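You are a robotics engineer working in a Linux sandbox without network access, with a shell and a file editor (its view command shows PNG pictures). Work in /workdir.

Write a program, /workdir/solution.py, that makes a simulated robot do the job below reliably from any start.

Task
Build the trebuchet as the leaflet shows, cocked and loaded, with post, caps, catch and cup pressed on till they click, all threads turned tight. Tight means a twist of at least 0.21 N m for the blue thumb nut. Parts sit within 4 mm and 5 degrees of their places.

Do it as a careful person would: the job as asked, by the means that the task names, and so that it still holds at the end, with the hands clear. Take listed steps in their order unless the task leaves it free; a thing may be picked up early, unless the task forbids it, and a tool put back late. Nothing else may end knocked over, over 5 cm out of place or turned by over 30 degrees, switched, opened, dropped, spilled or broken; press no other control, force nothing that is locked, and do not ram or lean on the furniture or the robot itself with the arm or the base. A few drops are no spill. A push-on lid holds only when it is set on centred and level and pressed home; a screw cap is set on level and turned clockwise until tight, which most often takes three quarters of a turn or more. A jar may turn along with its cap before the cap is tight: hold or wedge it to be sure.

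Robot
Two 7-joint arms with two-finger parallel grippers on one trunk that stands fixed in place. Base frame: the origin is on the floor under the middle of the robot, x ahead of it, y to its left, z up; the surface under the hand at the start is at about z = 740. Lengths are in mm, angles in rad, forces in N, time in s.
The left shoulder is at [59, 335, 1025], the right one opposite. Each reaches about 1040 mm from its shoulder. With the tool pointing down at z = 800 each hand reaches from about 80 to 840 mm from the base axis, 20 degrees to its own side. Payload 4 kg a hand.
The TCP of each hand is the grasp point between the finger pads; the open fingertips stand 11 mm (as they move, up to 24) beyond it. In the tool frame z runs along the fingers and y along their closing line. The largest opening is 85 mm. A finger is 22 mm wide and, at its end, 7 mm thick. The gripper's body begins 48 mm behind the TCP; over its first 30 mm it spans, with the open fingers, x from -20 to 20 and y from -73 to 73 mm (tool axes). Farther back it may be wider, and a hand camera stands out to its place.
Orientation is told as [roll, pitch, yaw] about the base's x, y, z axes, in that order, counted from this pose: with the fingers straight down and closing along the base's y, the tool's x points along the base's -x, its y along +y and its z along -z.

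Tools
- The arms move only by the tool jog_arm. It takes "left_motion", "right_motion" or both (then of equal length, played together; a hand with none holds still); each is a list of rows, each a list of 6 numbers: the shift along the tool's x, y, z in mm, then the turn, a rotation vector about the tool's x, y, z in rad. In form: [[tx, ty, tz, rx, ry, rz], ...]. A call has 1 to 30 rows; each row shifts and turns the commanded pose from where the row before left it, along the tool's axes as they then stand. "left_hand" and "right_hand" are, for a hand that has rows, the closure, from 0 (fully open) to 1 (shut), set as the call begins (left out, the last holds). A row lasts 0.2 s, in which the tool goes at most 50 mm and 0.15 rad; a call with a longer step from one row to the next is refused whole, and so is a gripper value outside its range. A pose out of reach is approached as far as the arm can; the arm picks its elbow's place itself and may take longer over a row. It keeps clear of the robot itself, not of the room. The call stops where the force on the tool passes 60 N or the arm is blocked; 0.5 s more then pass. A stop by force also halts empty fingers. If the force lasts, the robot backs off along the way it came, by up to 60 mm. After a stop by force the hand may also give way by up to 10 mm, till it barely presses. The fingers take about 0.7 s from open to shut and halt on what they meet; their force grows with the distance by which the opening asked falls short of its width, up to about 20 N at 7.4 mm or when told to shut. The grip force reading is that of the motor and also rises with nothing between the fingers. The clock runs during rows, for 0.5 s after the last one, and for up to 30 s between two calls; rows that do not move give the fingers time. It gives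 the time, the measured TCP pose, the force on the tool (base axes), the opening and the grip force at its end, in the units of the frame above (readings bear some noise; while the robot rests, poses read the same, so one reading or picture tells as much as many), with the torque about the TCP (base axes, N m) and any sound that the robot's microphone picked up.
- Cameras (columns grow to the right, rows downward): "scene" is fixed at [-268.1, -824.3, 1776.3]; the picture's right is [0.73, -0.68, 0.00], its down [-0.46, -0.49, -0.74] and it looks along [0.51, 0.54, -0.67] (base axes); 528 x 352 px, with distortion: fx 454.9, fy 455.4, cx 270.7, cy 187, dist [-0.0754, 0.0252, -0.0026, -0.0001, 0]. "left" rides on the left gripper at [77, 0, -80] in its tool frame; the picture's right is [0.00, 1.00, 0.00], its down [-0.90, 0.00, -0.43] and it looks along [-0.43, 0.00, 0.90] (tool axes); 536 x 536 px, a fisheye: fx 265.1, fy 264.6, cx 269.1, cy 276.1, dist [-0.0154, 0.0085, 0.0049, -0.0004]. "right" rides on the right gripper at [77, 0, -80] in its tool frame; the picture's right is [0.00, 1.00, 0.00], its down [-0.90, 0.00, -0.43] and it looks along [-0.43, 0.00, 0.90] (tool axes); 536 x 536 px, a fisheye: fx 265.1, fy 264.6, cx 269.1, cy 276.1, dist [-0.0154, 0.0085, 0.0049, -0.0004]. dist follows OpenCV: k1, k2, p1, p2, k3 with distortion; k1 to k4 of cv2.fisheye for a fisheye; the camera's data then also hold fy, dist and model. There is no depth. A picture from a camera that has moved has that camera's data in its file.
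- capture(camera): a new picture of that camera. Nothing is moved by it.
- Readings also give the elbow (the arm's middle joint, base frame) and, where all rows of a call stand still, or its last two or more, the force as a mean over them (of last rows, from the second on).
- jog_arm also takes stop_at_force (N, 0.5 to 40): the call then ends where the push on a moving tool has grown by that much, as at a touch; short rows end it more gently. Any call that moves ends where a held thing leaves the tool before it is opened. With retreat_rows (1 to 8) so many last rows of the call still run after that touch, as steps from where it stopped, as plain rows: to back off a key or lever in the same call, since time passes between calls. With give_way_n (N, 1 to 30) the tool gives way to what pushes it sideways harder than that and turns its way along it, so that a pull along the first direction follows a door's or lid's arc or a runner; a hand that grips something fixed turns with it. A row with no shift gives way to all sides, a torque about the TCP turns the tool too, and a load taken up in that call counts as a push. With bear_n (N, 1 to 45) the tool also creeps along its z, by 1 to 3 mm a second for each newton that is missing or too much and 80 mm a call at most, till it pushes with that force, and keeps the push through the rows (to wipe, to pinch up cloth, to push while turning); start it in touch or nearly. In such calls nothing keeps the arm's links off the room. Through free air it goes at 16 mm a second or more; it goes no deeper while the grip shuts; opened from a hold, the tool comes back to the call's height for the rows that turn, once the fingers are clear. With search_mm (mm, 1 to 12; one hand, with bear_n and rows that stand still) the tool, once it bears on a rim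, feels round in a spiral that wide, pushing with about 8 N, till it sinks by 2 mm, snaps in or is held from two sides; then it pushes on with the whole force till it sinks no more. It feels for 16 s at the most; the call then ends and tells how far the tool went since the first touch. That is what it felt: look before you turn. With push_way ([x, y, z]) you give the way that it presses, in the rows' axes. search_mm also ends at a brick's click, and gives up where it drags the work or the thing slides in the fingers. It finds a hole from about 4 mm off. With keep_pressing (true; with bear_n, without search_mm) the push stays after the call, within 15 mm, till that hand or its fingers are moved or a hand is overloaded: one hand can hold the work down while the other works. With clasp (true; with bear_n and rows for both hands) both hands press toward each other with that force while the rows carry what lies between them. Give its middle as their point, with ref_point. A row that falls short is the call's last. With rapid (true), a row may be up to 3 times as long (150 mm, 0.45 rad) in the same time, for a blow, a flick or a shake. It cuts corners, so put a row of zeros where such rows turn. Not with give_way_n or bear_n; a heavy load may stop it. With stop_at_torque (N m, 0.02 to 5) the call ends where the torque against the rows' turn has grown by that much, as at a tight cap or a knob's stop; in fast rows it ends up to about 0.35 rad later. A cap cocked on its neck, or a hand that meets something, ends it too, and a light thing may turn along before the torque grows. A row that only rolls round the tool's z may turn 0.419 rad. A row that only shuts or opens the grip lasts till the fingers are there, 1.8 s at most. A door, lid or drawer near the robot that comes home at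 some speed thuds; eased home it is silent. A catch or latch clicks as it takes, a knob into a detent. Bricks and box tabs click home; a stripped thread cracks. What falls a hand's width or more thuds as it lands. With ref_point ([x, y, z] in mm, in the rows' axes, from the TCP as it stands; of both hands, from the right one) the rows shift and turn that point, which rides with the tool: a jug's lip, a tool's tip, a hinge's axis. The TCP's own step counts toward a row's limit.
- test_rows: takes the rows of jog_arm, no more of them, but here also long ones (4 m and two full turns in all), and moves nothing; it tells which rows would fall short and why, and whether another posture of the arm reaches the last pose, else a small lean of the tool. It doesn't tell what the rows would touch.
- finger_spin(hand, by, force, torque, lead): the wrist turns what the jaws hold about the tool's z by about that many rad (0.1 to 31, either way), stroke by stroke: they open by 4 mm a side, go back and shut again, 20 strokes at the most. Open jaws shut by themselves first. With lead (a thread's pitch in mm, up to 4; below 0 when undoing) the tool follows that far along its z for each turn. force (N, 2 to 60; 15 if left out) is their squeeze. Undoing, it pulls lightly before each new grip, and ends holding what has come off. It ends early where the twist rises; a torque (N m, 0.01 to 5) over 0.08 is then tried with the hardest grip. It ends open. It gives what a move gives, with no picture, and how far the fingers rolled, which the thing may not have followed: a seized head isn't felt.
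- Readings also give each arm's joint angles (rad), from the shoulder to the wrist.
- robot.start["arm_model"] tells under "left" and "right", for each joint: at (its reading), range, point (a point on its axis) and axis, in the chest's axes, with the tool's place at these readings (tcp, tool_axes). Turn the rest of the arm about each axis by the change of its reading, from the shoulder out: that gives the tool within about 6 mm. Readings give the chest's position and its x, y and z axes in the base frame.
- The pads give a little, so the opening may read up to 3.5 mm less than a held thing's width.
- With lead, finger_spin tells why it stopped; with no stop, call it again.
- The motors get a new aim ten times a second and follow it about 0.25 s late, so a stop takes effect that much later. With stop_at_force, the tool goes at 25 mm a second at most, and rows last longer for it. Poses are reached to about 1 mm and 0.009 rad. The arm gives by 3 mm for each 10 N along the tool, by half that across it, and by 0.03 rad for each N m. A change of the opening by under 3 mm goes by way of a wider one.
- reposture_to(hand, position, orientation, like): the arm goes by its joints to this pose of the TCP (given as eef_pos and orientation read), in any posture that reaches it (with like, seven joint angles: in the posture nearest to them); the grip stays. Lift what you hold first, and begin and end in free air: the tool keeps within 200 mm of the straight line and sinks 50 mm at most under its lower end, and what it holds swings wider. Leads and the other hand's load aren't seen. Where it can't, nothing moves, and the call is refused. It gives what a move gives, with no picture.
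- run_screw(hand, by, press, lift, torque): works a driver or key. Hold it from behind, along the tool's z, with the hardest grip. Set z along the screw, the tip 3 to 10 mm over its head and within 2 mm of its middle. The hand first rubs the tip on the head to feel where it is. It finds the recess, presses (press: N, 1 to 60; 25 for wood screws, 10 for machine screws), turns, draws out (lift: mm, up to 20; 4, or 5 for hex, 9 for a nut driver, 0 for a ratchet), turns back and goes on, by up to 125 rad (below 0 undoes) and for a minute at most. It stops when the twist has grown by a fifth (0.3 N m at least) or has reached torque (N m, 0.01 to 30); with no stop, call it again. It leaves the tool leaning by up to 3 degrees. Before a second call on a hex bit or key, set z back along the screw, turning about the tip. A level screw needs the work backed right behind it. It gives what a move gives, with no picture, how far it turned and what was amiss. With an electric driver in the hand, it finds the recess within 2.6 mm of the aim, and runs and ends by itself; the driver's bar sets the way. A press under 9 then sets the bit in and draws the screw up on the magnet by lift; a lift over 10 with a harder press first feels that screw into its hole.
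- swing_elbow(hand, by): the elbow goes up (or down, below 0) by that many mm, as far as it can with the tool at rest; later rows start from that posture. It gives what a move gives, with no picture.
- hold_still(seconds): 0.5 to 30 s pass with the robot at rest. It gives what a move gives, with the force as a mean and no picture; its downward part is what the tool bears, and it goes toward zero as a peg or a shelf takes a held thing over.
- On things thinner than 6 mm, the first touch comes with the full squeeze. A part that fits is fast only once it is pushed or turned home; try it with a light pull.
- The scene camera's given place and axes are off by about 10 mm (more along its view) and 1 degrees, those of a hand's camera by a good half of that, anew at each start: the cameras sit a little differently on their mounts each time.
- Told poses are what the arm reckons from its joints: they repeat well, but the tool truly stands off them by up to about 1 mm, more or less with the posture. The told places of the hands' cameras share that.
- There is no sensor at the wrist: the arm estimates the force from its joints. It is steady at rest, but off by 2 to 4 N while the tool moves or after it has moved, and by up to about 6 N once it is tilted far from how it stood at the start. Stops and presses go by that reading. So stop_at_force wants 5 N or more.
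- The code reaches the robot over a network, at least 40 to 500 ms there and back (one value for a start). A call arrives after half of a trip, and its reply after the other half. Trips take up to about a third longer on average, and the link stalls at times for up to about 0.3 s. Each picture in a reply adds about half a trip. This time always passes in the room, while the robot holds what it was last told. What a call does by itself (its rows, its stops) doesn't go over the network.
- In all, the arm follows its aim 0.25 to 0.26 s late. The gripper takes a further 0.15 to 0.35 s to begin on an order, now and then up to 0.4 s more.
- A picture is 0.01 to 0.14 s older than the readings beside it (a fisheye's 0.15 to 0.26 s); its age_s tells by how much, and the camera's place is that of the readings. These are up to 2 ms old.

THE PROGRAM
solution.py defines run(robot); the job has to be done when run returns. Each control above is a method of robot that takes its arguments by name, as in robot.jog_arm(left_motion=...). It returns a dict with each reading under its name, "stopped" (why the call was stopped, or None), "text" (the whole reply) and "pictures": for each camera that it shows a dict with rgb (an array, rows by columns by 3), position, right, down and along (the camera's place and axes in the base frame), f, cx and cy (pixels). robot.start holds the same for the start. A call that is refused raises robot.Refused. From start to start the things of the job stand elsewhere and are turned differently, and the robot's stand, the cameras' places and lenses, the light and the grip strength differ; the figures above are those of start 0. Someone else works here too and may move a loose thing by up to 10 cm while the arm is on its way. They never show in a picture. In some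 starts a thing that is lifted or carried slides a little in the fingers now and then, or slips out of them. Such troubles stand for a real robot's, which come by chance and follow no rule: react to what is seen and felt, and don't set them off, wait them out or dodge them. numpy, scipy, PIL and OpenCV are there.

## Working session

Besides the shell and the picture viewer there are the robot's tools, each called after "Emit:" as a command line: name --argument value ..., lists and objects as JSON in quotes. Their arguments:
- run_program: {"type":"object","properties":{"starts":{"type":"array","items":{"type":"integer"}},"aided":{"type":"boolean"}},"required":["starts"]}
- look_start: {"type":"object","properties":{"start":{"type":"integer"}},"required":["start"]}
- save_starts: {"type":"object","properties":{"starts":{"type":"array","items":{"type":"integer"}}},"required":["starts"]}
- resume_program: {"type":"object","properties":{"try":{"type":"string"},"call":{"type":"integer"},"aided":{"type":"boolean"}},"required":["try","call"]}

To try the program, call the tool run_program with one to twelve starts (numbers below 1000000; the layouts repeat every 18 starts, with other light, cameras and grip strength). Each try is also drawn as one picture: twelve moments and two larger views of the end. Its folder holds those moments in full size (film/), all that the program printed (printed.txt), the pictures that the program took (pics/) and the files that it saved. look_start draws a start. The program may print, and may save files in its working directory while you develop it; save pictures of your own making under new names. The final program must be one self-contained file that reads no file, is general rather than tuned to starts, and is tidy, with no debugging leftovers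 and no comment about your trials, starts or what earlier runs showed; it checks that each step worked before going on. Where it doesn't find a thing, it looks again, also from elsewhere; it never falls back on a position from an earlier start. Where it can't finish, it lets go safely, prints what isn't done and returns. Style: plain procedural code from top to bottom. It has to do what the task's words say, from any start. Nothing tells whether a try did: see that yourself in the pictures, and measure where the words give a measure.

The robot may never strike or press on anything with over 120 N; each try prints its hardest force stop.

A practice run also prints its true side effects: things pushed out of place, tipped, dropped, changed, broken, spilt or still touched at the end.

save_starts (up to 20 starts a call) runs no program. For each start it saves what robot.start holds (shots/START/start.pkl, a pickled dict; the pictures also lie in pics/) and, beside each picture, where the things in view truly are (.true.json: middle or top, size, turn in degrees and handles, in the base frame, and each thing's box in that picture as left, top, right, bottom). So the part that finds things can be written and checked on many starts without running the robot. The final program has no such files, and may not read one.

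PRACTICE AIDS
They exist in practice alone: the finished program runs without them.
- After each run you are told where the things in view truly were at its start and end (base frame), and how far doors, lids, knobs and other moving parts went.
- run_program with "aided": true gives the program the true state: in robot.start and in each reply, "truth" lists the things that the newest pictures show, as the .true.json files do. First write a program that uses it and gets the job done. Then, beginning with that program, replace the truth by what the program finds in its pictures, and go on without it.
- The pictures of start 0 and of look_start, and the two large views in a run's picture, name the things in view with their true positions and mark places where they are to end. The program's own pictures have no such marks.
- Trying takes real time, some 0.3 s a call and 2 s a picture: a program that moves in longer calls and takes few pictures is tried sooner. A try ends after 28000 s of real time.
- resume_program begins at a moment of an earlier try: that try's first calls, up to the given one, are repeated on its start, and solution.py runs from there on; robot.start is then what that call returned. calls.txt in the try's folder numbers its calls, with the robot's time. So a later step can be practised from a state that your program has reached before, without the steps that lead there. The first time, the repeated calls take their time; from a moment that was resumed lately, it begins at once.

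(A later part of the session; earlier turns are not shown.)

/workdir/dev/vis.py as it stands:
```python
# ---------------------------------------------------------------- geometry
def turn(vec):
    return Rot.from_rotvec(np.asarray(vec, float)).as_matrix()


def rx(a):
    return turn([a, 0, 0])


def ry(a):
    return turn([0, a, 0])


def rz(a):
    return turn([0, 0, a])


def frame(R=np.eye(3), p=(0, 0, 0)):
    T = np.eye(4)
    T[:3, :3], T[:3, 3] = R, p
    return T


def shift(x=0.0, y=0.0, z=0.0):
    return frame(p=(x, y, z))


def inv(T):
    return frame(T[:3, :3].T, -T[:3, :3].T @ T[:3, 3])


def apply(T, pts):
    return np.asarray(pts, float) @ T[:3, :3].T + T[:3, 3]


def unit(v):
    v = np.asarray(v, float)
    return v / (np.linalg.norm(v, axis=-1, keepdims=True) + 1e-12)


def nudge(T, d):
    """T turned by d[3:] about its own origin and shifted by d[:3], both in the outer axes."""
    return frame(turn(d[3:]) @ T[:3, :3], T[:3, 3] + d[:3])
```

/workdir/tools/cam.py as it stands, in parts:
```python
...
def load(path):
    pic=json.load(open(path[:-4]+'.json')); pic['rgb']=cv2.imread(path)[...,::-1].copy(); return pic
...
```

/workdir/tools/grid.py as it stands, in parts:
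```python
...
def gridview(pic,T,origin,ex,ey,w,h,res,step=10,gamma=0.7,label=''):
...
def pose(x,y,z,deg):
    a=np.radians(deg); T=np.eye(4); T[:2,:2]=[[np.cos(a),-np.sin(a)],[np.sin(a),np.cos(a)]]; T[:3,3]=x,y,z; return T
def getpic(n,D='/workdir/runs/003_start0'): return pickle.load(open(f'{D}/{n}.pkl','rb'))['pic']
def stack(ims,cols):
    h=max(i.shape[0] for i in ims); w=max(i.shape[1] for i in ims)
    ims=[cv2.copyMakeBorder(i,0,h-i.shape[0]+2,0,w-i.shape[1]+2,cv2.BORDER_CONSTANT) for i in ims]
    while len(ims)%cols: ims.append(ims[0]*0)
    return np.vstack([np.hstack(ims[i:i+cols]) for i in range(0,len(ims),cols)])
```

View /workdir/tmp/a.png

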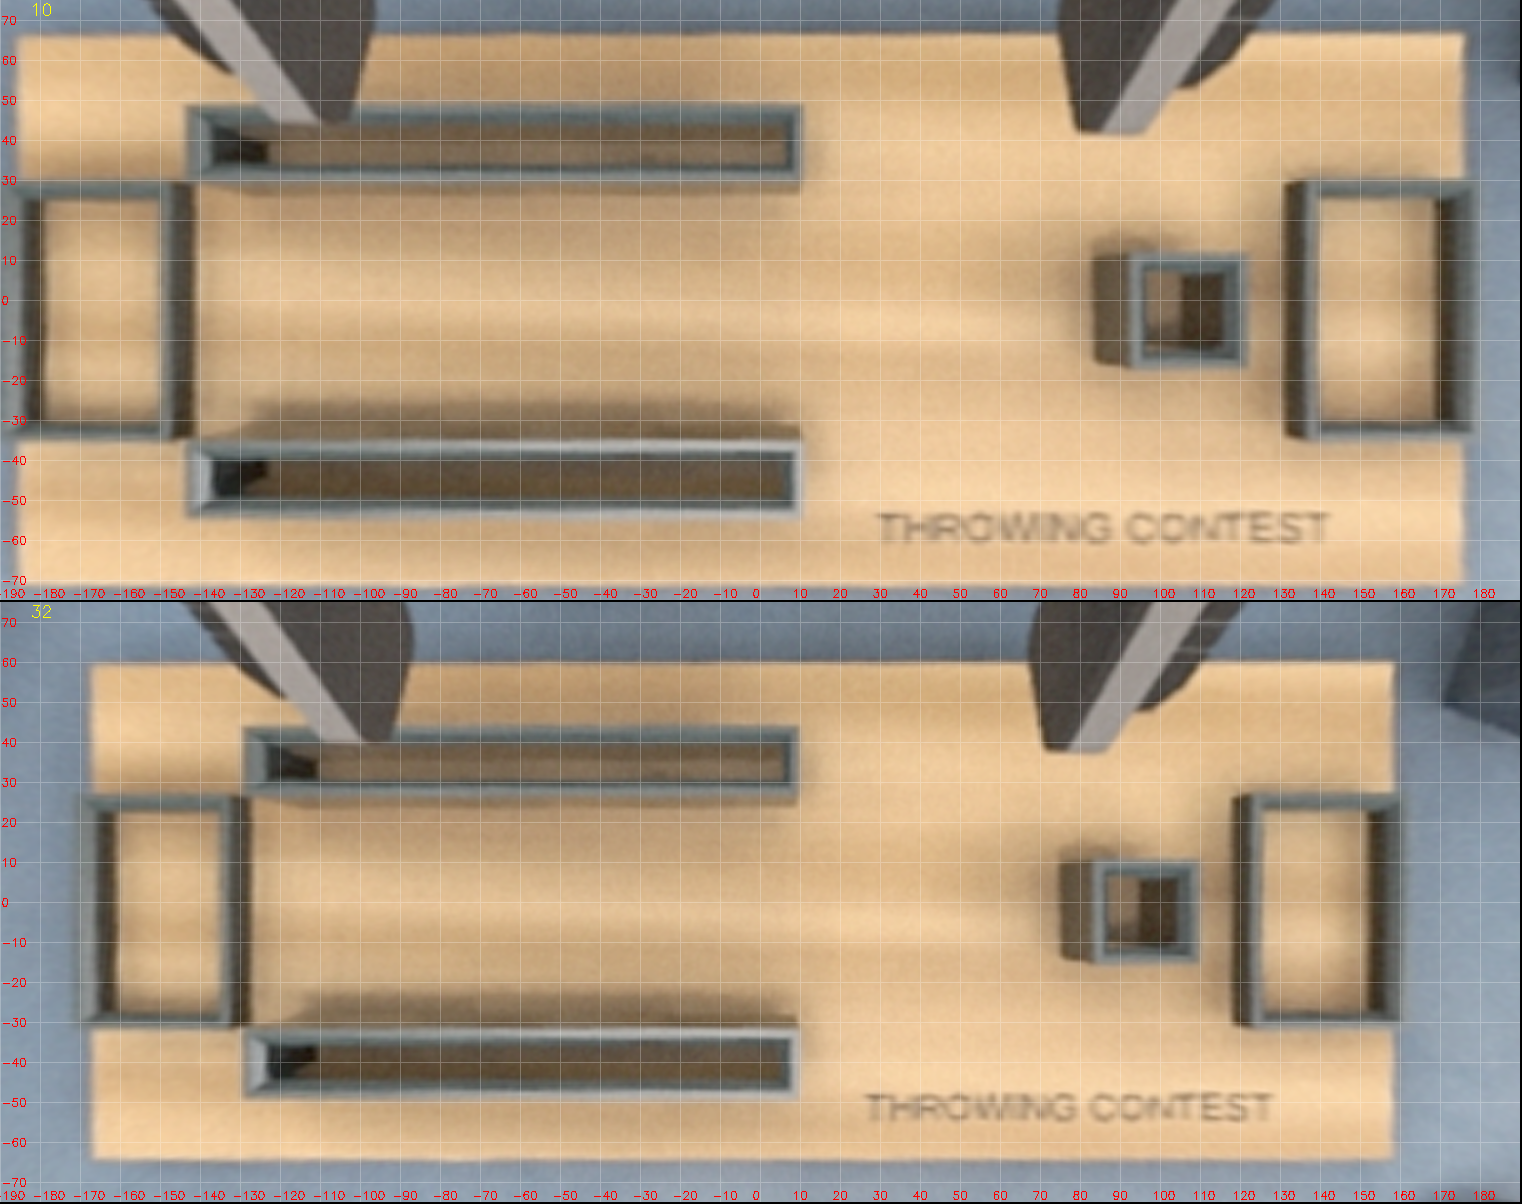

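```bash
cd /workdir; python3 - <<'E'
import sys,glob; sys.path.insert(0,'/workdir/tools')
from grid import *
from scipy.spatial.transform import Rotation as Rot
np.set_printoptions(precision=4,suppress=True,linewidth=150)
for h in 'rl':
  o=[]
  for f in sorted(glob.glob(f'runs/003_start0/{h}*.pkl')):
    d=pickle.load(open(f,'rb')); p=d['pic']; r=d['r']; H='right' if h=='r' else 'left'
    R=Rot.from_euler('xyz',r[H+'_orientation']).as_matrix()@np.diag([-1,1,-1])
    C=np.c_[p['right'],p['down'],p['along']]
    M=R.T@C
    o.append(np.r_[R.T@(np.array(p['position'])-r[H+'_eef_pos']),M[:,2],M[:,0]])
  o=np.array(o); print(o.mean(0),o.std(0))
print(d['r']['text']); print(d['truth'][0])
E
```

```text
[ 76.9165  -0.0711 -79.9428  -0.4299   0.0008   0.9029   0.0002   1.      -0.0008] [0.1558 0.1722 0.1609 0.0007 0.001  0.0004 0.0008 0.     0.001 ]
[ 76.8624  -0.3308 -79.7745  -0.4306   0.0011   0.9026   0.0004   1.      -0.001 ] [0.3218 0.2362 0.161  0.0008 0.001  0.0004 0.0007 0.     0.001 ]
clock: 156.5
left_eef_pos: [400.1, 257.4, 840.8]
left_orientation: [0.133, -0.047, 1.066]
left_force: [0.0, 0.1, -0.7]
left_mean force: [-0.15, 0.05, -0.94]
left_torque: [-0.01, -0.01, -0.08]
left_opening: 85.2
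left_grasp_force: 0.0
left_joint angles: [1.004, 1.635, 2.142, 2.042, -1.203, 2.051, -3.06]
left_elbow: [298.0, -16.0, 992.1]
right_eef_pos: [350.3, -400.5, 1078.9]
right_orientation: [0.002, 0.0, 0.0]
right_force: [-0.8, 0.2, -0.3]
right_mean force: [-0.99, 0.36, -0.42]
right_torque: [-0.07, -0.05, 0.05]
right_opening: 85.2
right_grasp_force: 0.0
right_joint angles: [1.295, -0.267, 1.26, 1.805, 0.253, 1.426, 3.058]
right_elbow: [40.9, -433.9, 1431.9]
chest position: [-0.1, 0.0, 1024.9]
chest axes: [[1.0, 0.0, 0.0], [0.0, 1.0, 0.0], [0.0, 0.0, 1.0]]
{'name': 'trebuchet base', 'centre': [470.0, -33.0, 759.0], 'size': [340.0, 130.0, 39.0], 'yaw': -89.0, 'tilt': 0, 'foot_top_z': [740.0, 779.0]}
```

```bash
cd /workdir; cat > dev/fit.py <<'E'
# ---------------------------------------------------------------- shapes
# A shape holds points along its edges (pts, tan), rods whose outline depends on the view, and solids that hide and collide.
def solid(lo, hi, T=np.eye(4), round_=False):
    lo, hi = np.array(lo, float), np.array(hi, float)
    return T @ shift(*(lo + hi) / 2), np.abs(hi - lo) / 2, round_


def shape(lines=(), solids=(), rods=(), gap=1.5):
    pts, tan = [np.zeros((0, 3))], [np.zeros((0, 3))]
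    for line in lines:
        for a, b in zip(line[:-1], line[1:]):
            n = max(1, int(np.linalg.norm(b - a) / gap + 0.13))
            pts.append(a + np.outer((np.arange(n) + 0.5) / n, b - a))
            tan.append(np.tile(unit(b - a), (n, 1)))
    return dict(pts=np.vstack(pts), tan=np.vstack(tan), rods=list(rods), solids=list(solids))


def loop(poly, z, T=np.eye(4)):
    return apply(T, [(x, y, z) for x, y in list(poly) + [poly[0]]])


def oblong(hx, hy, x=0.0, y=0.0):
    return [(x - hx, y - hy), (x + hx, y - hy), (x + hx, y + hy), (x - hx, y + hy)]


def circle(r, x=0.0, y=0.0):
    n = max(12, int(r * 4 + 0.13))
    r = r / np.cos(np.pi / n)
    return [(x + r * np.cos(a), y + r * np.sin(a)) for a in np.arange(n) * 2 * np.pi / n]


def prism(poly, z0, z1, T=np.eye(4)):
    return [loop(poly, z0, T), loop(poly, z1, T)] + [apply(T, [(x, y, z0), (x, y, z1)]) for x, y in poly]


def placed(solids, T):
    return [(T @ S, half, round_) for S, half, round_ in solids]


def hidden(pts, eye, solids, slack=0.3):
    """Which of the points a solid hides from the eye."""
    out = np.zeros(len(pts), bool)
    for S, half, round_ in solids:
        p, e = (pts - S[:3, 3]) @ S[:3, :3], (eye - S[:3, 3]) @ S[:3, :3]
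        d, half = e - p + 1e-9, half - slack
        a, b = (-half - p) / d, (half - p) / d
        t0, t1 = np.minimum(a, b).max(1).clip(0, None), np.maximum(a, b).min(1).clip(None, 1)
        hit = t0 < t1
        if round_:
            t = np.clip(-(p[:, :2] * d[:, :2]).sum(1) / (d[:, :2] ** 2).sum(1), t0, t1)
            hit &= np.linalg.norm(p[:, :2] + t[:, None] * d[:, :2], axis=1) < half[0]
        out |= hit
    return out


def outline(form, eye):
    """Edge points of a shape and their directions, with the rods' sides as the eye (in the shape's axes) sees them."""
    pts, tan = [form['pts']], [form['tan']]
    for a, b, r in form['rods']:
        a, b = np.array(a, float), np.array(b, float)
        if np.allclose(a, b):
            far = np.linalg.norm(eye - a)
            to = (eye - a) / far
            u = unit(np.cross(to, [0.3, 0.5, 0.1]))
            w = np.arange(90)[:, None] * 2 * np.pi / 90
            out = np.cos(w) * u + np.sin(w) * np.cross(to, u)
            pts.append(a + to * r * r / far + out * r * np.sqrt(1 - (r / far) ** 2))
            tan.append(np.cross(to, out))
            continue
        axis, n = unit(b - a), max(2, int(np.linalg.norm(b - a) / 1.5 + 0.13))
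        to = (eye - a) - axis * ((eye - a) @ axis)
        c = r / np.linalg.norm(to)
        for side in (-1, 1) if c < 0.9 else ():
            out = unit(to) * c + side * np.sqrt(1 - c * c) * np.cross(axis, unit(to))
            pts.append(a + r * out + np.outer((np.arange(n) + 0.5) / n, b - a))
            tan.append(np.tile(axis, (n, 1)))
    return np.vstack(pts), np.vstack(tan)


# ---------------------------------------------------------------- pictures
def pixels(view, pts):
    """Fisheye picture places of points given in the camera's axes."""
    r = np.hypot(pts[..., 0], pts[..., 1]) + 1e-9
    t = np.arctan2(r, pts[..., 2])
    k, t2 = view['dist'], t * t
    s = t * (1 + t2 * (k[0] + t2 * (k[1] + t2 * (k[2] + t2 * k[3])))) / r
    return np.stack([view['f'] * s * pts[..., 0] + view['cx'], view['fy'] * s * pts[..., 1] + view['cy']], -1)


def sample(image, uv, how=cv2.INTER_LINEAR):
    flat = uv.reshape(-1, 2).astype(np.float32)
    pad = np.zeros((-len(flat) % 512, 2), np.float32)
    got = cv2.remap(image, np.vstack([flat, pad]).reshape(-1, 512, 2), None, how)
    return got.reshape(-1, *image.shape[2:])[:len(flat)].reshape(uv.shape[:-1] + image.shape[2:])


def make_view(pic, hand, opening):
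    told = frame(Rot.from_matrix(np.c_[pic['right'], pic['down'], pic['along']]).as_matrix(), pic['position'])
    soft = cv2.GaussianBlur(pic['rgb'].astype(np.float32), (0, 0), 0.7)
    gx, gy = (cv2.Sobel(soft, cv2.CV_32F, dx, 1 - dx, ksize=1, scale=0.5) for dx in (1, 0))
    view = {k: pic[k] for k in ('f', 'fy', 'cx', 'cy', 'dist', 'rgb')}
    view.update(hand=hand, opening=opening, tool=told @ inv(MOUNT), soft=soft, gx=gx, gy=gy)
    view['grain'] = max(0.5, float(np.median(np.linalg.norm(gx[100:350, 100:430], axis=2))))
    return view


def seen_edges(view, cam, form, T, others=()):
    """The shape's edge points that the camera sees: in the shape's axes, in the picture, and their normals there."""
    eye = cam[:3, 3]
    pts, tan = outline(form, apply(inv(T), eye))
    to_cam = inv(cam) @ T
    uv = pixels(view, apply(to_cam, pts))
    along = pixels(view, apply(to_cam, pts + 0.5 * tan)) - uv
    ok = (np.abs(uv - 268).max(1) < 260) & (np.linalg.norm(uv - (view['cx'], view['cy']), axis=1) < 295)
    ok &= np.linalg.norm(along, axis=1) > 0.08
    ok[ok] = ~hidden(apply(T, pts[ok]), eye, placed(form['solids'], T) + list(others))
    return ok, pts, uv, unit(along[:, ::-1] * (1, -1))


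def find_edges(view, uv, normal, reach):
    """For each point, how far along its normal the picture's edge lies, and how plain that edge is (0 to 1)."""
    s = np.arange(-np.ceil(reach * 2) - 1, np.ceil(reach * 2) + 2) * 0.5
    line = uv[:, None] + s[None, :, None] * normal[:, None]
    side = normal[:, None, ::-1] * (1, -1)
    g = sum(sample(view['gx'], line + k * side, cv2.INTER_CUBIC) * normal[:, None, :1]
            + sample(view['gy'], line + k * side, cv2.INTER_CUBIC) * normal[:, None, 1:] for k in (-1, 0, 1)) / 3
    g = np.linalg.norm(g, axis=2)
    a, b, c = g[:, :-2], g[:, 1:-1], g[:, 2:]
    score = np.where((b >= a) & (b > c), b * np.exp(-(s[1:-1] / reach) ** 2), 0)
    i = score.argmax(1)
    rows = np.arange(len(uv))
    a, b, c = a[rows, i], b[rows, i], c[rows, i]
    off = s[1 + i] + np.clip(0.25 * (a - c) / (a - 2 * b + c - 1e-9), -0.5, 0.5)
    return off, np.clip((b / view['grain'] - 1.5) / 3, 0, 1) * (score[rows, i] > 0)
E
cat > tools/lab.py <<'E'
import sys; sys.path.insert(0,'/workdir/tools')
from grid import *
from scipy.spatial.transform import Rotation as Rot
np.set_printoptions(precision=2,suppress=True,linewidth=170)
exec(open('/workdir/dev/vis.py').read())
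_a=np.radians(25.5)
MOUNT=frame(np.c_[[0,1,0],[-np.cos(_a),0,-np.sin(_a)],[-np.sin(_a),0,np.cos(_a)]],(77,0,-80))
exec(open('/workdir/dev/fit.py').read())
def getview(n,D='/workdir/runs/003_start0',hand=None):
    d=pickle.load(open(f'{D}/{n}.pkl','rb')); h=hand or d.get('hand') or ('right' if n[0]=='r' else 'left')
    v=make_view(d['pic'],h,d['r'][h+'_opening']); v['name']=n; v['pic']=d['pic']; return v
def fingers(view,cam):
    w=view['opening']/2; tip=-33+np.sqrt(57.5**2-(w-5.7)**2)
    o=[solid((-40,-45,-140),(40,45,-60))]
    for s in (-1,1):
        o+=[solid((-13,s*(w-2),tip-40),(13,s*(w+10),tip+2)),solid((-16,s*(w-1),tip-60),(16,s*(w+26),tip-10)),solid((-22,s*5,-85),(22,s*(w+36),tip-38))]
    return placed(o,cam@inv(MOUNT))
def dimfit(make,P,free,reaches=(8,5,3,2,1.5,1.5,1.2),verbose=True,sig=0.5):
    """make(P)-> list of (view,cam,form,T,others); free: {name: sigma}"""
    P=dict(P); P0=dict(P); names=list(free); sg=np.array([free[n] for n in names])
    for reach in reaches:
        items=make(P); meas=[]
        for view,cam,form,T,oth in items:
            ok,pts,uv,nr=seen_edges(view,cam,form,T,list(oth)+fingers(view,cam))
            if ok.sum()==0: meas.append((ok,uv[ok],nr[ok],np.zeros(0),np.zeros(0),apply(inv(T),cam[:3,3]))); continue
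            off,w=find_edges(view,uv[ok],nr[ok],reach); meas.append((ok,uv[ok],nr[ok],off,w,apply(inv(T),cam[:3,3])))
        r=np.concatenate([m[3] for m in meas]); w=np.concatenate([m[4] for m in meas]); J=[]
        for n in names:
            for eps in (1e-4,-1e-4):
                try:
                    Q=dict(P); Q[n]+=eps
                    J.append(np.concatenate([((pixels(v,apply(inv(c)@T,outline(f,m[5])[0][m[0]]))-m[1])*m[2]).sum(1) for (v,c,f,T,_),m in zip(make(Q),meas)])/eps); break
                except IndexError: pass
        J=np.array(J).T; x0=np.array([P[n]-P0[n] for n in names]); d=np.zeros(len(names))
        for k in range(6):
            e=r-J@d; ww=w/(1+(e/(max(0.35,reach/4) if k else reach))**2)/sig**2
            H=J.T@(J*ww[:,None])+np.diag(1/sg**2); d=np.linalg.solve(H,J.T@(ww*r)-x0/sg**2)
        for n,v in zip(names,d): P[n]+=v
    e=r-J@d
    if verbose:
        print('n',len(r),'mad',np.median(np.abs(e[w>0.5])),'inl',np.mean((np.abs(e)<0.7)*w))
        sd=np.sqrt(np.diag(np.linalg.inv(H))); print(', '.join(f'{n}={P[n]:.2f}' for n,s in zip(names,sd) if n[0]!='_'))
    return P
def overlay(items,half=None,scale=3,centre=None):
    out=[]
    byv={}
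    for it in items: byv.setdefault(id(it[0]),[]).append(it)
    for its in byv.values():
        view=its[0][0]; U=[];W=[]
        for _,cam,form,T,oth in its:
            ok,pts,uv,nr=seen_edges(view,cam,form,T,list(oth)+fingers(view,cam))
            if ok.sum():
                off,w=find_edges(view,uv[ok],nr[ok],1.5); U.append(uv[ok]); W.append((np.abs(off)<0.7)*w)
        if not U: continue
        U=np.vstack(U);W=np.concatenate(W)
        c=np.round((U.min(0)+U.max(0))/2).astype(int) if centre is None else np.array(centre); h=half or int((U.max(0)-U.min(0)).max()/2+8)
        s=scale if half else scale*100/h
        im=cv2.copyMakeBorder(view['rgb'][...,::-1],400,400,400,400,cv2.BORDER_CONSTANT)[400+c[1]-h:400+c[1]+h,400+c[0]-h:400+c[0]+h]
        im=cv2.resize((255*(im/255.)**0.75).astype(np.uint8),None,fx=s,fy=s,interpolation=cv2.INTER_CUBIC)
        for u,w in zip(U,W):
            q=((u-c+h+0.5)*s-0.5); cv2.circle(im,(int(q[0]*8),int(q[1]*8)),7,(0,255,0) if w>0.4 else (0,0,255),-1,cv2.LINE_AA,3)
        im=im[::-1,::-1].copy(); cv2.putText(im,view.get('name',''),(5,18),0,0.6,(0,255,255),2); out.append(im)
    return out
def mount(P,h):
    k=h[0]; return nudge(MOUNT,np.array([P[k+'x'],P[k+'y'],P[k+'z'],*np.radians([P[k+'a'],P[k+'b'],P[k+'c']])]))
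def camof(P,v):
    c=v['tool']@mount(P,v['hand']); n='_'+v['name']
    if n+'x' in P: c=nudge(c,np.array([P[n+'x'],P[n+'y'],P[n+'z'],*np.radians([P[n+'a'],P[n+'b'],P[n+'c']])]))
    return c
E
cat > dev/m_base.py <<'E'
import sys; sys.path.insert(0,'/workdir/tools')
from lab import *
V=[getview(n) for n in 'rb0 rb1 rb2 rb3 rb4 rb5 rb6 rb7 rb8 rb9 rb10 lb0 lb1 lb2 lb3 lb4 lb5'.split()]
def base(P,full=True):
    zp=P['zp']; L=[loop(oblong(P['hx'],P['hy']),zp)]; S=[solid((-170,-65,0),(170,65,zp))]
    if full:
      L=prism(oblong(P['hx'],P['hy']),0,zp)
      for x,y,hx,hy,z in [(P['sx'],P['sy'],P['shx'],P['shy'],P['sz']),(P['sx'],-P['sy'],P['shx'],P['shy'],P['sz']),(P['kx'],0,P['kh'],P['kh'],P['kz']),(P['px'],0,P['phx'],P['phy'],P['pz']),(-P['px2'],0,P['phx'],P['phy'],P['pz'])]:
        L+=prism(oblong(hx,hy,x,y),zp,z); S.append(solid((x-hx,y-hy,zp),(x+hx,y+hy,z)))
    return shape(L,S,gap=3)
P=dict(zp=15,hx=170,hy=65,sx=-55,sy=36,shx=65,shy=8.5,sz=39,kx=96,kh=12,kz=39,px=148,px2=148,phx=19,phy=29,pz=23,bx=470,by=-33,bz=740,yaw=-89,f=0)
for k in 'rl':
    for a in 'xyzabc': P[k+a]=0
def make(P,full=True):
    f=base(P,full); T=pose(P['bx'],P['by'],P['bz'],P['yaw'])
    return [(dict(v,f=v['f']+P['f'],fy=v['fy']+P['f']),camof(P,v),f,T,[]) for v in V]
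cal={k+a:(6 if a in 'xyz' else 0.7) for k in 'rl' for a in 'xyzabc'}
P=dimfit(lambda P:make(P,False),P,dict(cal,bx=1,by=1,yaw=1,zp=3),reaches=(16,12,8,5,3,2))
dims={k:2 for k in 'zp sx sy shx shy sz kx kh kz px px2 phx phy pz'.split()}
P=dimfit(make,P,dict(cal,bx=1,by=1,yaw=1,**dims),reaches=(4,3,3,2,2,1.5))
per={}
for v in V:
    for a in 'xyzabc': P['_'+v['name']+a]=0; per['_'+v['name']+a]=0.1 if a in 'xyz' else 0.02
P=dimfit(make,P,dict(cal,bx=1,by=1,bz=1,yaw=1,hx=1,hy=1,f=1,**dims,**per),reaches=(2,1.5,1.2))
for v in V: print(v['name'],np.array([P['_'+v['name']+a] for a in 'xyzabc']))
pickle.dump(P,open('/workdir/dev/cal0.pkl','wb'))
o=overlay(make(P),scale=2.6); cv2.imwrite('/workdir/tmp/a.png',stack([o[i] for i in (0,2,7,9,10,12)],3))
E
time python3 dev/m_base.py
```

```text
n 3907 mad 0.18675049875244162 inl 0.8746100430556
rx=-4.49, ry=-6.59, rz=6.28, ra=-0.43, rb=-0.28, rc=0.20, lx=4.93, ly=-2.82, lz=-7.26, la=-0.23, lb=-0.89, lc=-0.39, bx=469.83, by=-33.18, yaw=-89.30, zp=14.92
n 12368 mad 0.2843908424046172 inl 0.7850732147954106
rx=-4.59, ry=-6.56, rz=6.20, ra=-0.45, rb=-0.27, rc=0.17, lx=4.98, ly=-3.17, lz=-7.47, la=-0.30, lb=-0.90, lc=-0.39, bx=469.92, by=-33.08, yaw=-89.32, zp=15.27, sx=-50.11, sy=35.08, shx=64.35, shy=8.19, sz=39.44, kx=95.27, kh=12.26, kz=37.16, px=146.48, px2=146.54, phx=18.68, phy=29.59, pz=24.38
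n 11950 mad 0.16858952078764577 inl 0.8294908653574924
rx=-5.60, ry=-5.97, rz=6.71, ra=-0.32, rb=-0.07, rc=0.16, lx=4.05, ly=-2.53, lz=-6.24, la=-0.17, lb=-0.81, lc=-0.42, bx=469.97, by=-33.03, bz=739.79, yaw=-89.26, hx=169.70, hy=64.72, f=-0.75, zp=15.76, sx=-50.07, sy=34.97, shx=64.25, shy=8.17, sz=39.55, kx=95.01, kh=12.26, kz=37.34, px=146.27, px2=146.36, phx=18.71, phy=29.52, pz=24.64
rb0 [ 0.29  0.12 -0.04  0.02 -0.03  0.01]
rb1 [ 0.03  0.07 -0.1   0.01 -0.01 -0.01]
rb2 [ 0.07  0.14  0.09  0.02 -0.02  0.02]
rb3 [ 0.08  0.08  0.16  0.02 -0.02 -0.01]
rb4 [-0.29  0.03  0.07  0.01  0.04 -0.02]
rb5 [-0.21  0.01  0.02 -0.01  0.03 -0.01]
rb6 [-0.39  0.09  0.15  0.02  0.03 -0.  ]
rb7 [-0.08  0.15 -0.04  0.01  0.01 -0.01]
rb8 [-0.18 -0.04 -0.31 -0.03  0.03  0.02]
rb9 [ 0.    0.06  0.   -0.02 -0.01  0.03]
rb10 [-0.11  0.03 -0.08 -0.02  0.02 -0.02]
lb0 [ 0.32 -0.08  0.04 -0.03 -0.05  0.  ]
lb1 [ 0.23 -0.02  0.   -0.01 -0.03 -0.01]
lb2 [ 0.04 -0.1   0.04 -0.02 -0.01  0.01]
lb3 [ 0.07 -0.26  0.06 -0.04 -0.01  0.02]
lb4 [ 0.15 -0.23  0.02 -0.05 -0.03 -0.01]
lb5 [-0.03 -0.07 -0.07 -0.02 -0.01 -0.03]
real	0m6.496s
user	0m7.203s
sys	0m0.435s
```

View /workdir/tmp/a.png

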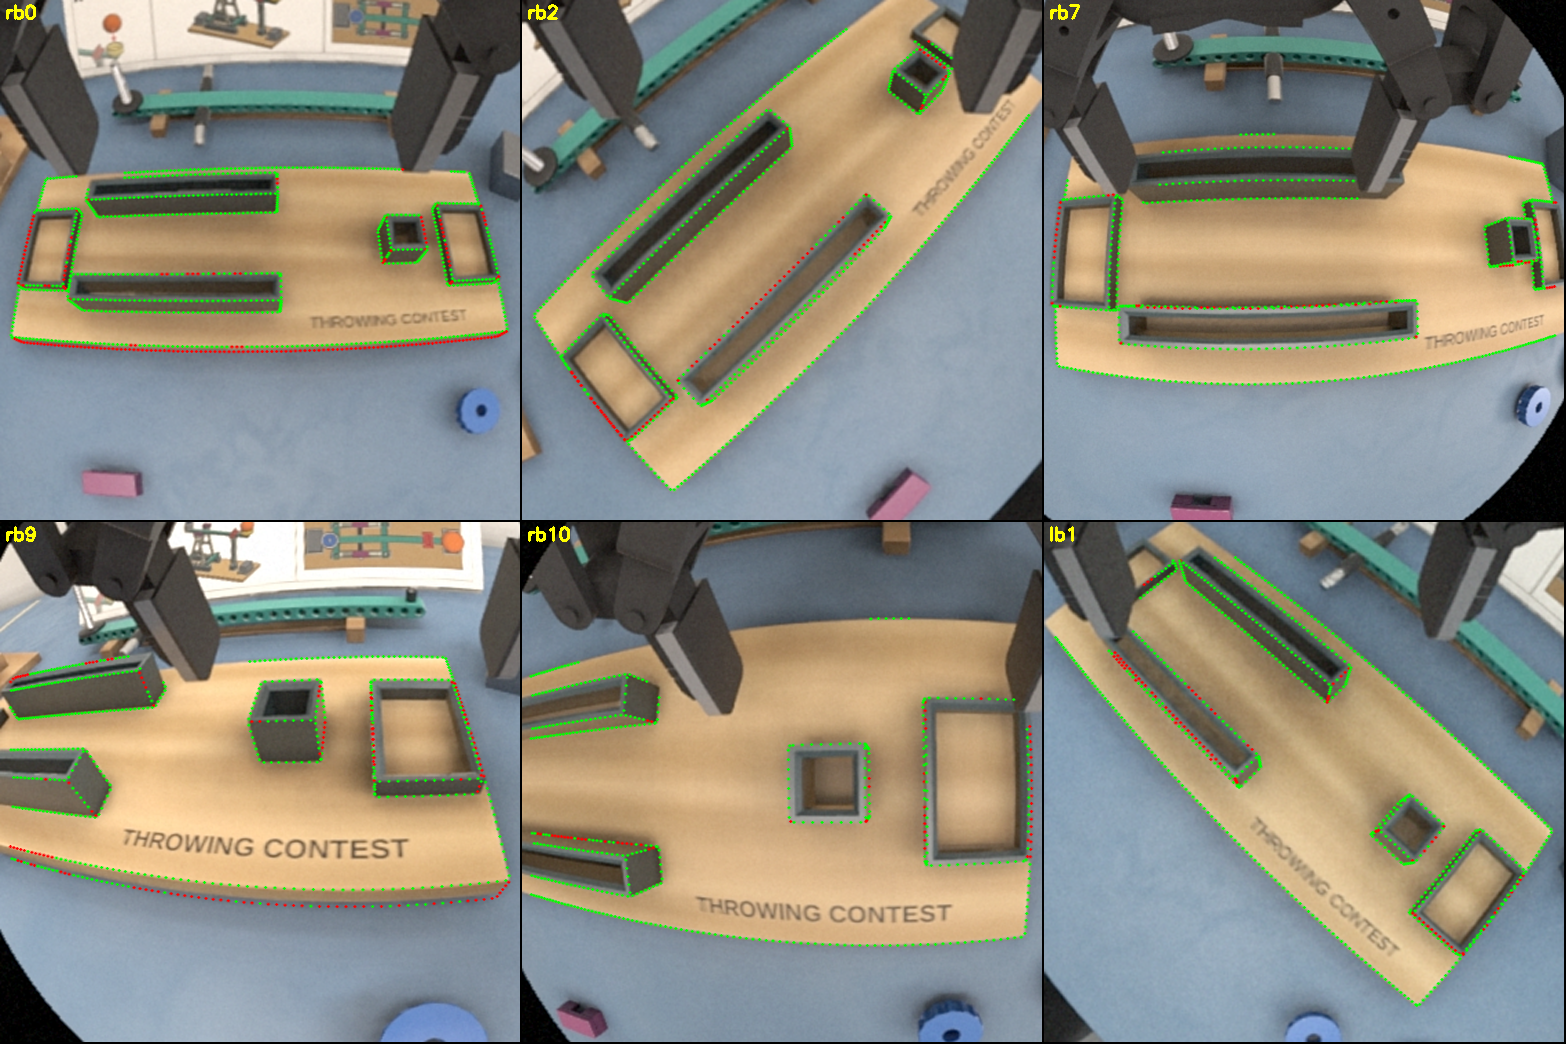

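```bash
cd /workdir; cat >> tools/lab.py <<'E'
def calpic(v,P):
    c=camof(P,v); p=dict(v['pic']); p.update(position=c[:3,3],right=c[:3,0],down=c[:3,1],along=c[:3,2],f=v['f']+P.get('f',0),fy=v['fy']+P.get('f',0)); return p
def cal0(): return pickle.load(open('/workdir/dev/cal0.pkl','rb'))
E
python3 - <<'E'
import sys; sys.path.insert(0,'/workdir/tools')
from lab import *
P=cal0(); g=lambda n: calpic(getview(n),P)
T=pose(527,295,750,-103)
a=gridview(g('lf2'),T,[0,-4,80],[1,0,0],[0,0,-1],140,180,5,label='frame')
b=gridview(g('lf1'),T,[0,-4,140],[1,0,0],[0,0,-1],70,60,9,step=5)
c=gridview(g('lf0'),T,[0,0,160],[1,0,0],[0,-1,0],70,40,9,step=5)
cv2.imwrite('/workdir/tmp/a.png',np.hstack([stack([a],1),stack([b,c],1)[:902]]))
T=pose(602,-53,740,-90)
cv2.imwrite('/workdir/tmp/b.png',stack([gridview(g('ra4'),T,[-105,0,23],[1,0,0],[0,-1,0],100,100,7,step=5),gridview(g('ra0'),T,[115,0,23],[1,0,0],[0,-1,0],100,100,7,step=5),gridview(g('ra3'),T,[-105,0,35],[1,0,0],[0,0,-1],100,80,7,step=5),gridview(g('ra1'),T,[115,-7,20],[1,0,0],[0,0,-1],100,60,7,step=5)],2))
E
```

```text
(no output)
```

View /workdir/tmp/a.png

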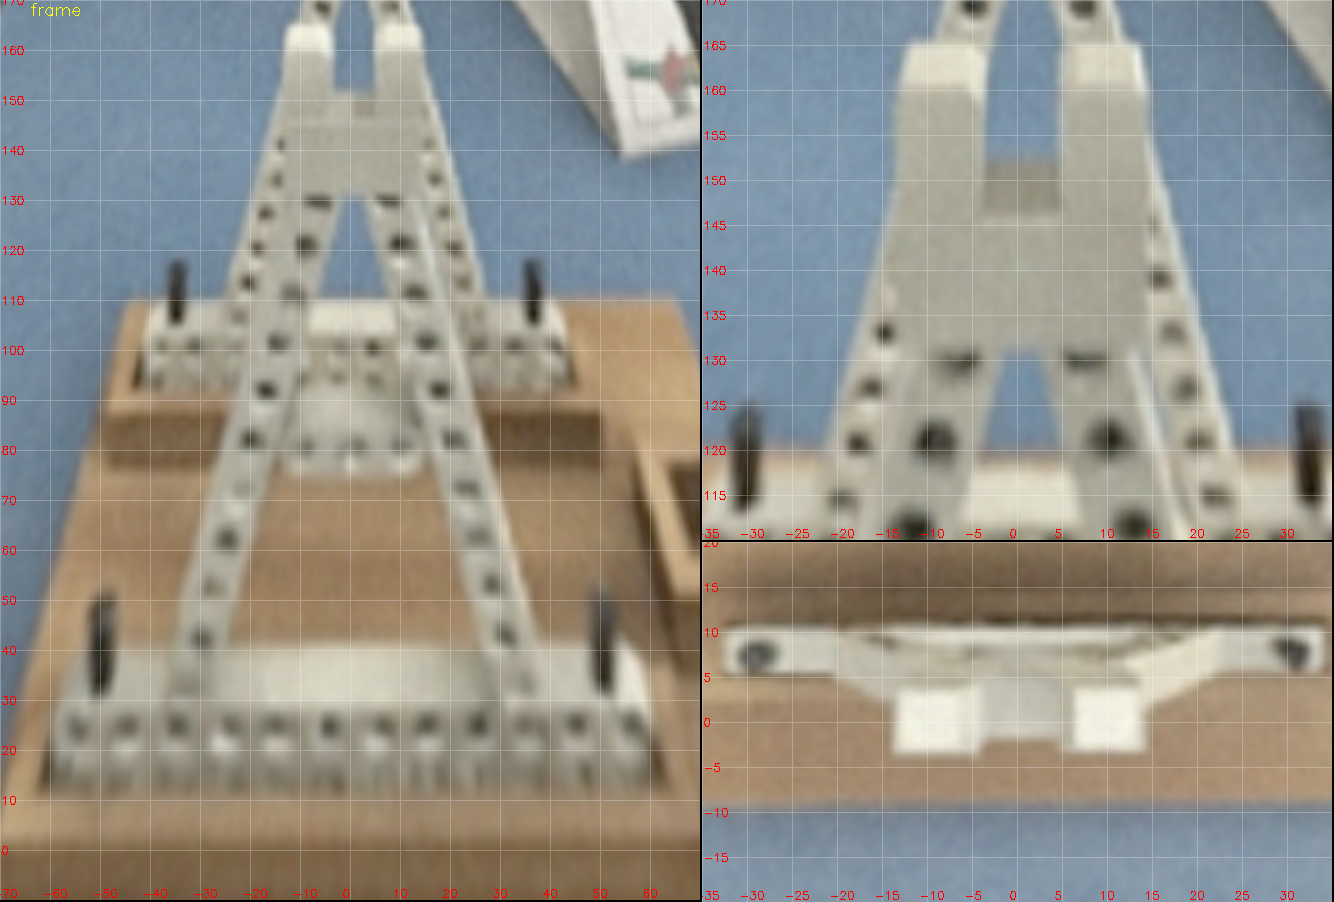

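View /workdir/tmp/b.png

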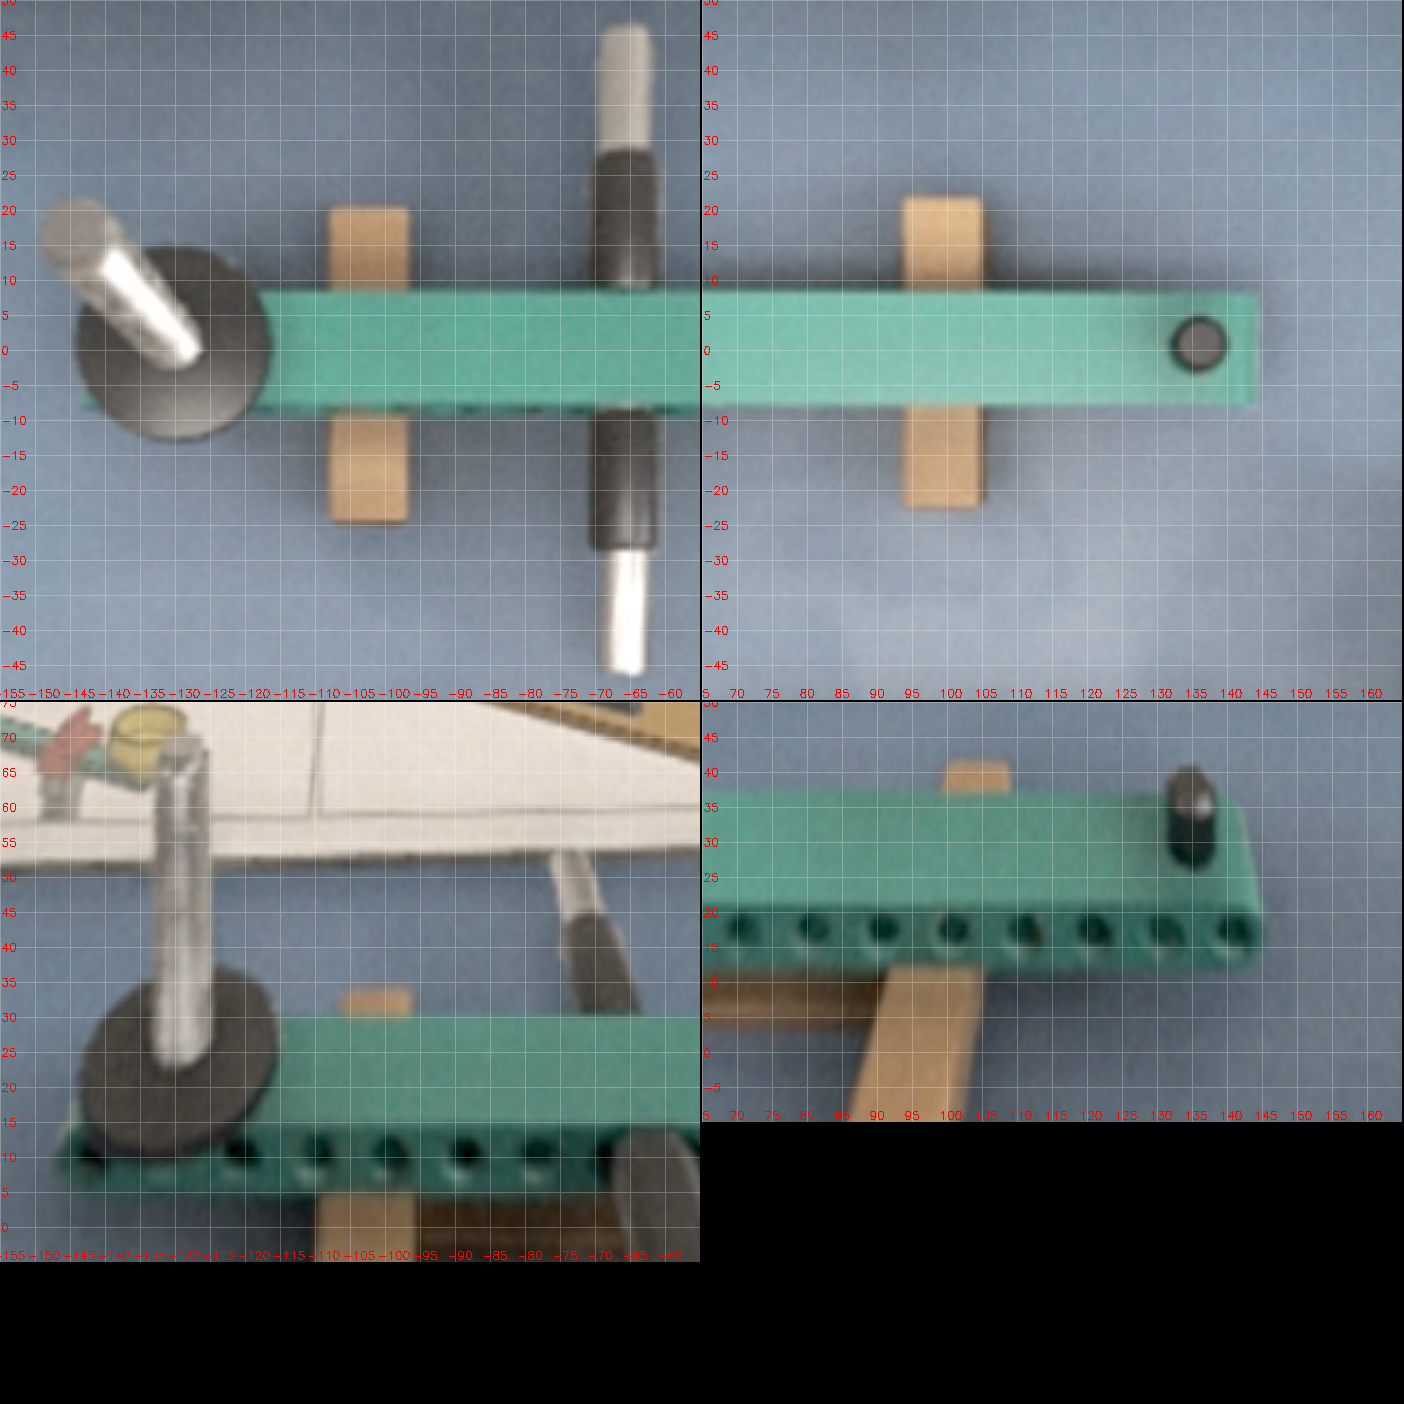

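```bash
cd /workdir
cat > dev/head.py <<'E'
import numpy as np, cv2, pickle, time
from scipy.spatial.transform import Rotation as Rot
E
cat > dev/base1.py <<'E'

DOWN = np.diag([-1.0, 1.0, -1.0])
_a = np.radians(25.5)
MOUNT = frame(np.c_[[0, 1, 0], [-np.cos(_a), 0, -np.sin(_a)], [-np.sin(_a), 0, np.cos(_a)]], (77, 0, -80))
SIDE = {'left': 1, 'right': -1}
S = {}
def call(name, **kw):
    S['r'] = r = getattr(S['robot'], name)(**kw)
    if r['stopped']: print('  stopped:', r['stopped'])
    return r
def tool(h):
    r = S['r']
    return frame(Rot.from_euler('xyz', r[h + '_orientation']).as_matrix() @ DOWN, r[h + '_eef_pos'])
def wrap(a): return (a + np.pi) % (2 * np.pi) - np.pi
def split(T):
    z = T[:3, 2]
    lean = unit(np.cross([0, 0, -1], z)) * np.arccos(np.clip(-z[2], -1, 1))
    M = turn(-lean) @ T[:3, :3] @ DOWN
    return lean, np.arctan2(M[1, 0], M[0, 0])
def bearing(h, T):
    w = apply(T, (0, 0, -309.5))
    return np.arctan2(w[1] - 335 * SIDE[h], w[0] - 59)
def upright(p, yaw, lean=(0, 0, 0)): return frame(turn(lean) @ rz(yaw) @ DOWN, p)
def rows_to(h, T0, T1, step=45.0, spin=0.13):
    (l0, y0), (l1, y1), s = split(T0), split(T1), SIDE[h]
    now = np.pi - S['r'][h + '_joint angles'][6]
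    b0, b1 = bearing(h, T0), bearing(h, T1)
    y0 = b0 + s * (now + wrap(s * (y0 - b0) - now))
    y1 = b1 + s * ((s * (y1 - b1) + 0.5) % (2 * np.pi) - 0.5)
    if abs(wrap(y1 - y0)) < 0.2: y1 = y0 + wrap(y1 - y0)
    n = int(max(1, np.ceil(np.linalg.norm(T1[:3, 3] - T0[:3, 3]) / step), np.ceil((abs(y1 - y0) + np.linalg.norm(l1 - l0)) / spin)))
    P = [upright(T0[:3, 3] + (T1[:3, 3] - T0[:3, 3]) * t, y0 + (y1 - y0) * t, l0 + (l1 - l0) * t) for t in np.linspace(0, 1, n + 1)]
    D = [inv(a) @ b for a, b in zip(P[:-1], P[1:])]
    return [[float(v) for v in np.r_[d[:3, 3], Rot.from_matrix(d[:3, :3]).as_rotvec()]] for d in D]
def go(h, T, grip=None, step=45.0, **kw):
    rows = rows_to(h, tool(h), T, step)
    while rows:
        a = {h + '_motion': rows[:30]}
        if grip is not None: a[h + '_hand'] = grip
        r = call('jog_arm', **a, **kw)
        rows = rows[30:]
        if r['stopped']: break
    return r
def grip(h, c, n=1): return call('jog_arm', **{h + '_motion': [[0.0] * 6] * n, h + '_hand': c})
def up(h, dz): return go(h, shift(z=dz) @ tool(h))
def rise(h, z=1020): return up(h, z - tool(h)[2, 3])
def snap(cam, name):
    r = call('capture', camera=cam)
    pickle.dump(dict(pic=r['pictures'][cam], hand=cam, r={k: v for k, v in r.items() if k != 'pictures'}), open(name + '.pkl', 'wb'))
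def cam_pose(eye, target, right):
    eye = np.array(eye, float); d = unit(np.array(target, float) - eye)
    right = unit(np.array(right, float) - d * (np.array(right, float) @ d))
    return frame(np.c_[right, np.cross(d, right), d], eye) @ inv(MOUNT)
def view(h, name, target, dist, elev, yaw):
    e, y = np.radians(elev), np.radians(yaw)
    eye = np.array(target, float) + dist * (rz(y) @ np.array([-np.cos(e), 0, np.sin(e)]))
    T = cam_pose(eye, target, rz(y) @ [0, 1, 0])
    go(h, T); call('hold_still', seconds=0.5); snap(h, name)
    if np.linalg.norm(tool(h)[:3, 3] - T[:3, 3]) > 6: print(name, 'short', tool(h)[:3, 3] - T[:3, 3], S['r'][h + '_joint angles'])
def show(h, tag=''):
    r = S['r']; print(tag, r[h + '_eef_pos'], r[h + '_orientation'], 'F', r[h + '_force'], 'w', r[h + '_opening'], r[h + '_grasp_force'], 't', r['clock'])
def extra():
    print('   >', [l for l in S['r']['text'].split('\n') if not l.startswith(('left_', 'right_', 'chest', 'clock', 'left joints', 'right joints'))])
E
cat > dev/e3.py <<'E'

D = np.radians
def run(robot):
    S['robot'] = robot; S['r'] = robot.start
    # precision of small moves
    T = upright([450, 150, 1000], D(30))
    for i in range(3): go('left', T); show('left')
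    for d in (0.3, 0.3, 0.3, -0.5, -0.5, 1.0):
        call('jog_arm', left_motion=[[0, 0, d, 0, 0, 0]]); show('left', 'dz %.1f' % d)
    for d in (0.3, 0.3, -0.6):
        call('jog_arm', left_motion=[[d, 0, 0, 0, 0, 0]]); show('left', 'dx %.1f' % d)
    # fingers at several openings, against the base
    go('right', upright([400, -400, 1050], D(-30)))
    go('left', upright([470, -60, 850], D(90)))
    for c in (0, 0.25, 0.5, 0.75, 0.9, 1.0):
        grip('left', c); show('left', 'c %.2f' % c); snap('left', 'lg%d' % int(c * 100))
    grip('left', 0.0); rise('left', 1080)
    view('left', 'lf5', [560, 288, 860], 220, 50, 77)
    view('left', 'lf6', [527, 295, 860], 230, 45, 32)
    rise('left', 1080)
    view('left', 'lp4', [336, 329, 870], 150, 40, 159)
    view('left', 'lp5', [336, 329, 820], 240, 50, 114)
    rise('left', 1080)
    view('left', 'lc2', [400, 260, 755], 150, 32, 10)
    rise('left', 1080)
    # the hand, seen by the other one
    go('left', upright([450, 100, 1000], D(0)))
    for i, (yaw, c) in enumerate([(0, 0), (90, 0), (90, 0.6), (90, 1.0), (180, 0.6), (270, 0.6)]):
        go('left', upright([450, 100, 1000], D(yaw)), grip=c)
        if i == 0: go('right', cam_pose([450, -200, 1080], [450, 100, 1080], [-1, 0, 0]))
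        call('hold_still', seconds=1.0); snap('right', 'rh%d' % i)
    go('right', cam_pose([450, -260, 1000], [450, 100, 1000], [-1, 0, 0]))
    go('left', upright([400, 260, 1050], D(100)), grip=0.5)
    # undersides
    for name, p, yaw, c in (('catch', [400, 260, 784], 100, 0.6), ('cap', [315, 55, 767], 94, 0.6)):
        go('left', upright(np.array(p) + [0, 0, 250], D(yaw)), grip=c)
        go('left', upright(np.array(p) + [0, 0, 20], D(yaw))); go('left', upright(p, D(yaw)), stop_at_force=8); show('left', name)
        grip('left', 1.0); show('left', 'shut'); extra()
        rise('left', 1000); show('left', 'up'); snap('left', 'l' + name)
        go('left', upright([450, -110, 1010], D(90), [D(-75), 0, 0])); call('hold_still', seconds=0.5); show('left', 'out'); snap('right', 'r' + name + '0')
        go('left', upright([430, -110, 1000], D(90), [D(-45), 0, 0])); call('hold_still', seconds=0.5); snap('right', 'r' + name + '1')
        go('left', upright(np.array(p) + [0, 0, 250], D(yaw)))
        go('left', upright(np.array(p) + [0, 0, 10], D(yaw))); go('left', upright(np.array(p) - [0, 0, 5], D(yaw)), stop_at_force=6); show('left', 'down'); extra()
        grip('left', c); rise('left', 1050)
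    go('left', upright([450, 300, 1080], D(20)), grip=0.0)
    go('right', upright([590, -370, 1000], D(-20)))
    view('right', 'rc2', [625, -372, 755], 140, 85, -30)
    view('right', 'rc3', [625, -372, 755], 160, 25, -60)
    rise('right')
    view('right', 'rq0', [547, -248, 755], 150, 50, -40)
    rise('right')
E
cat dev/head.py dev/vis.py dev/base1.py dev/e3.py > solution.py
```

```text
(no output)
```

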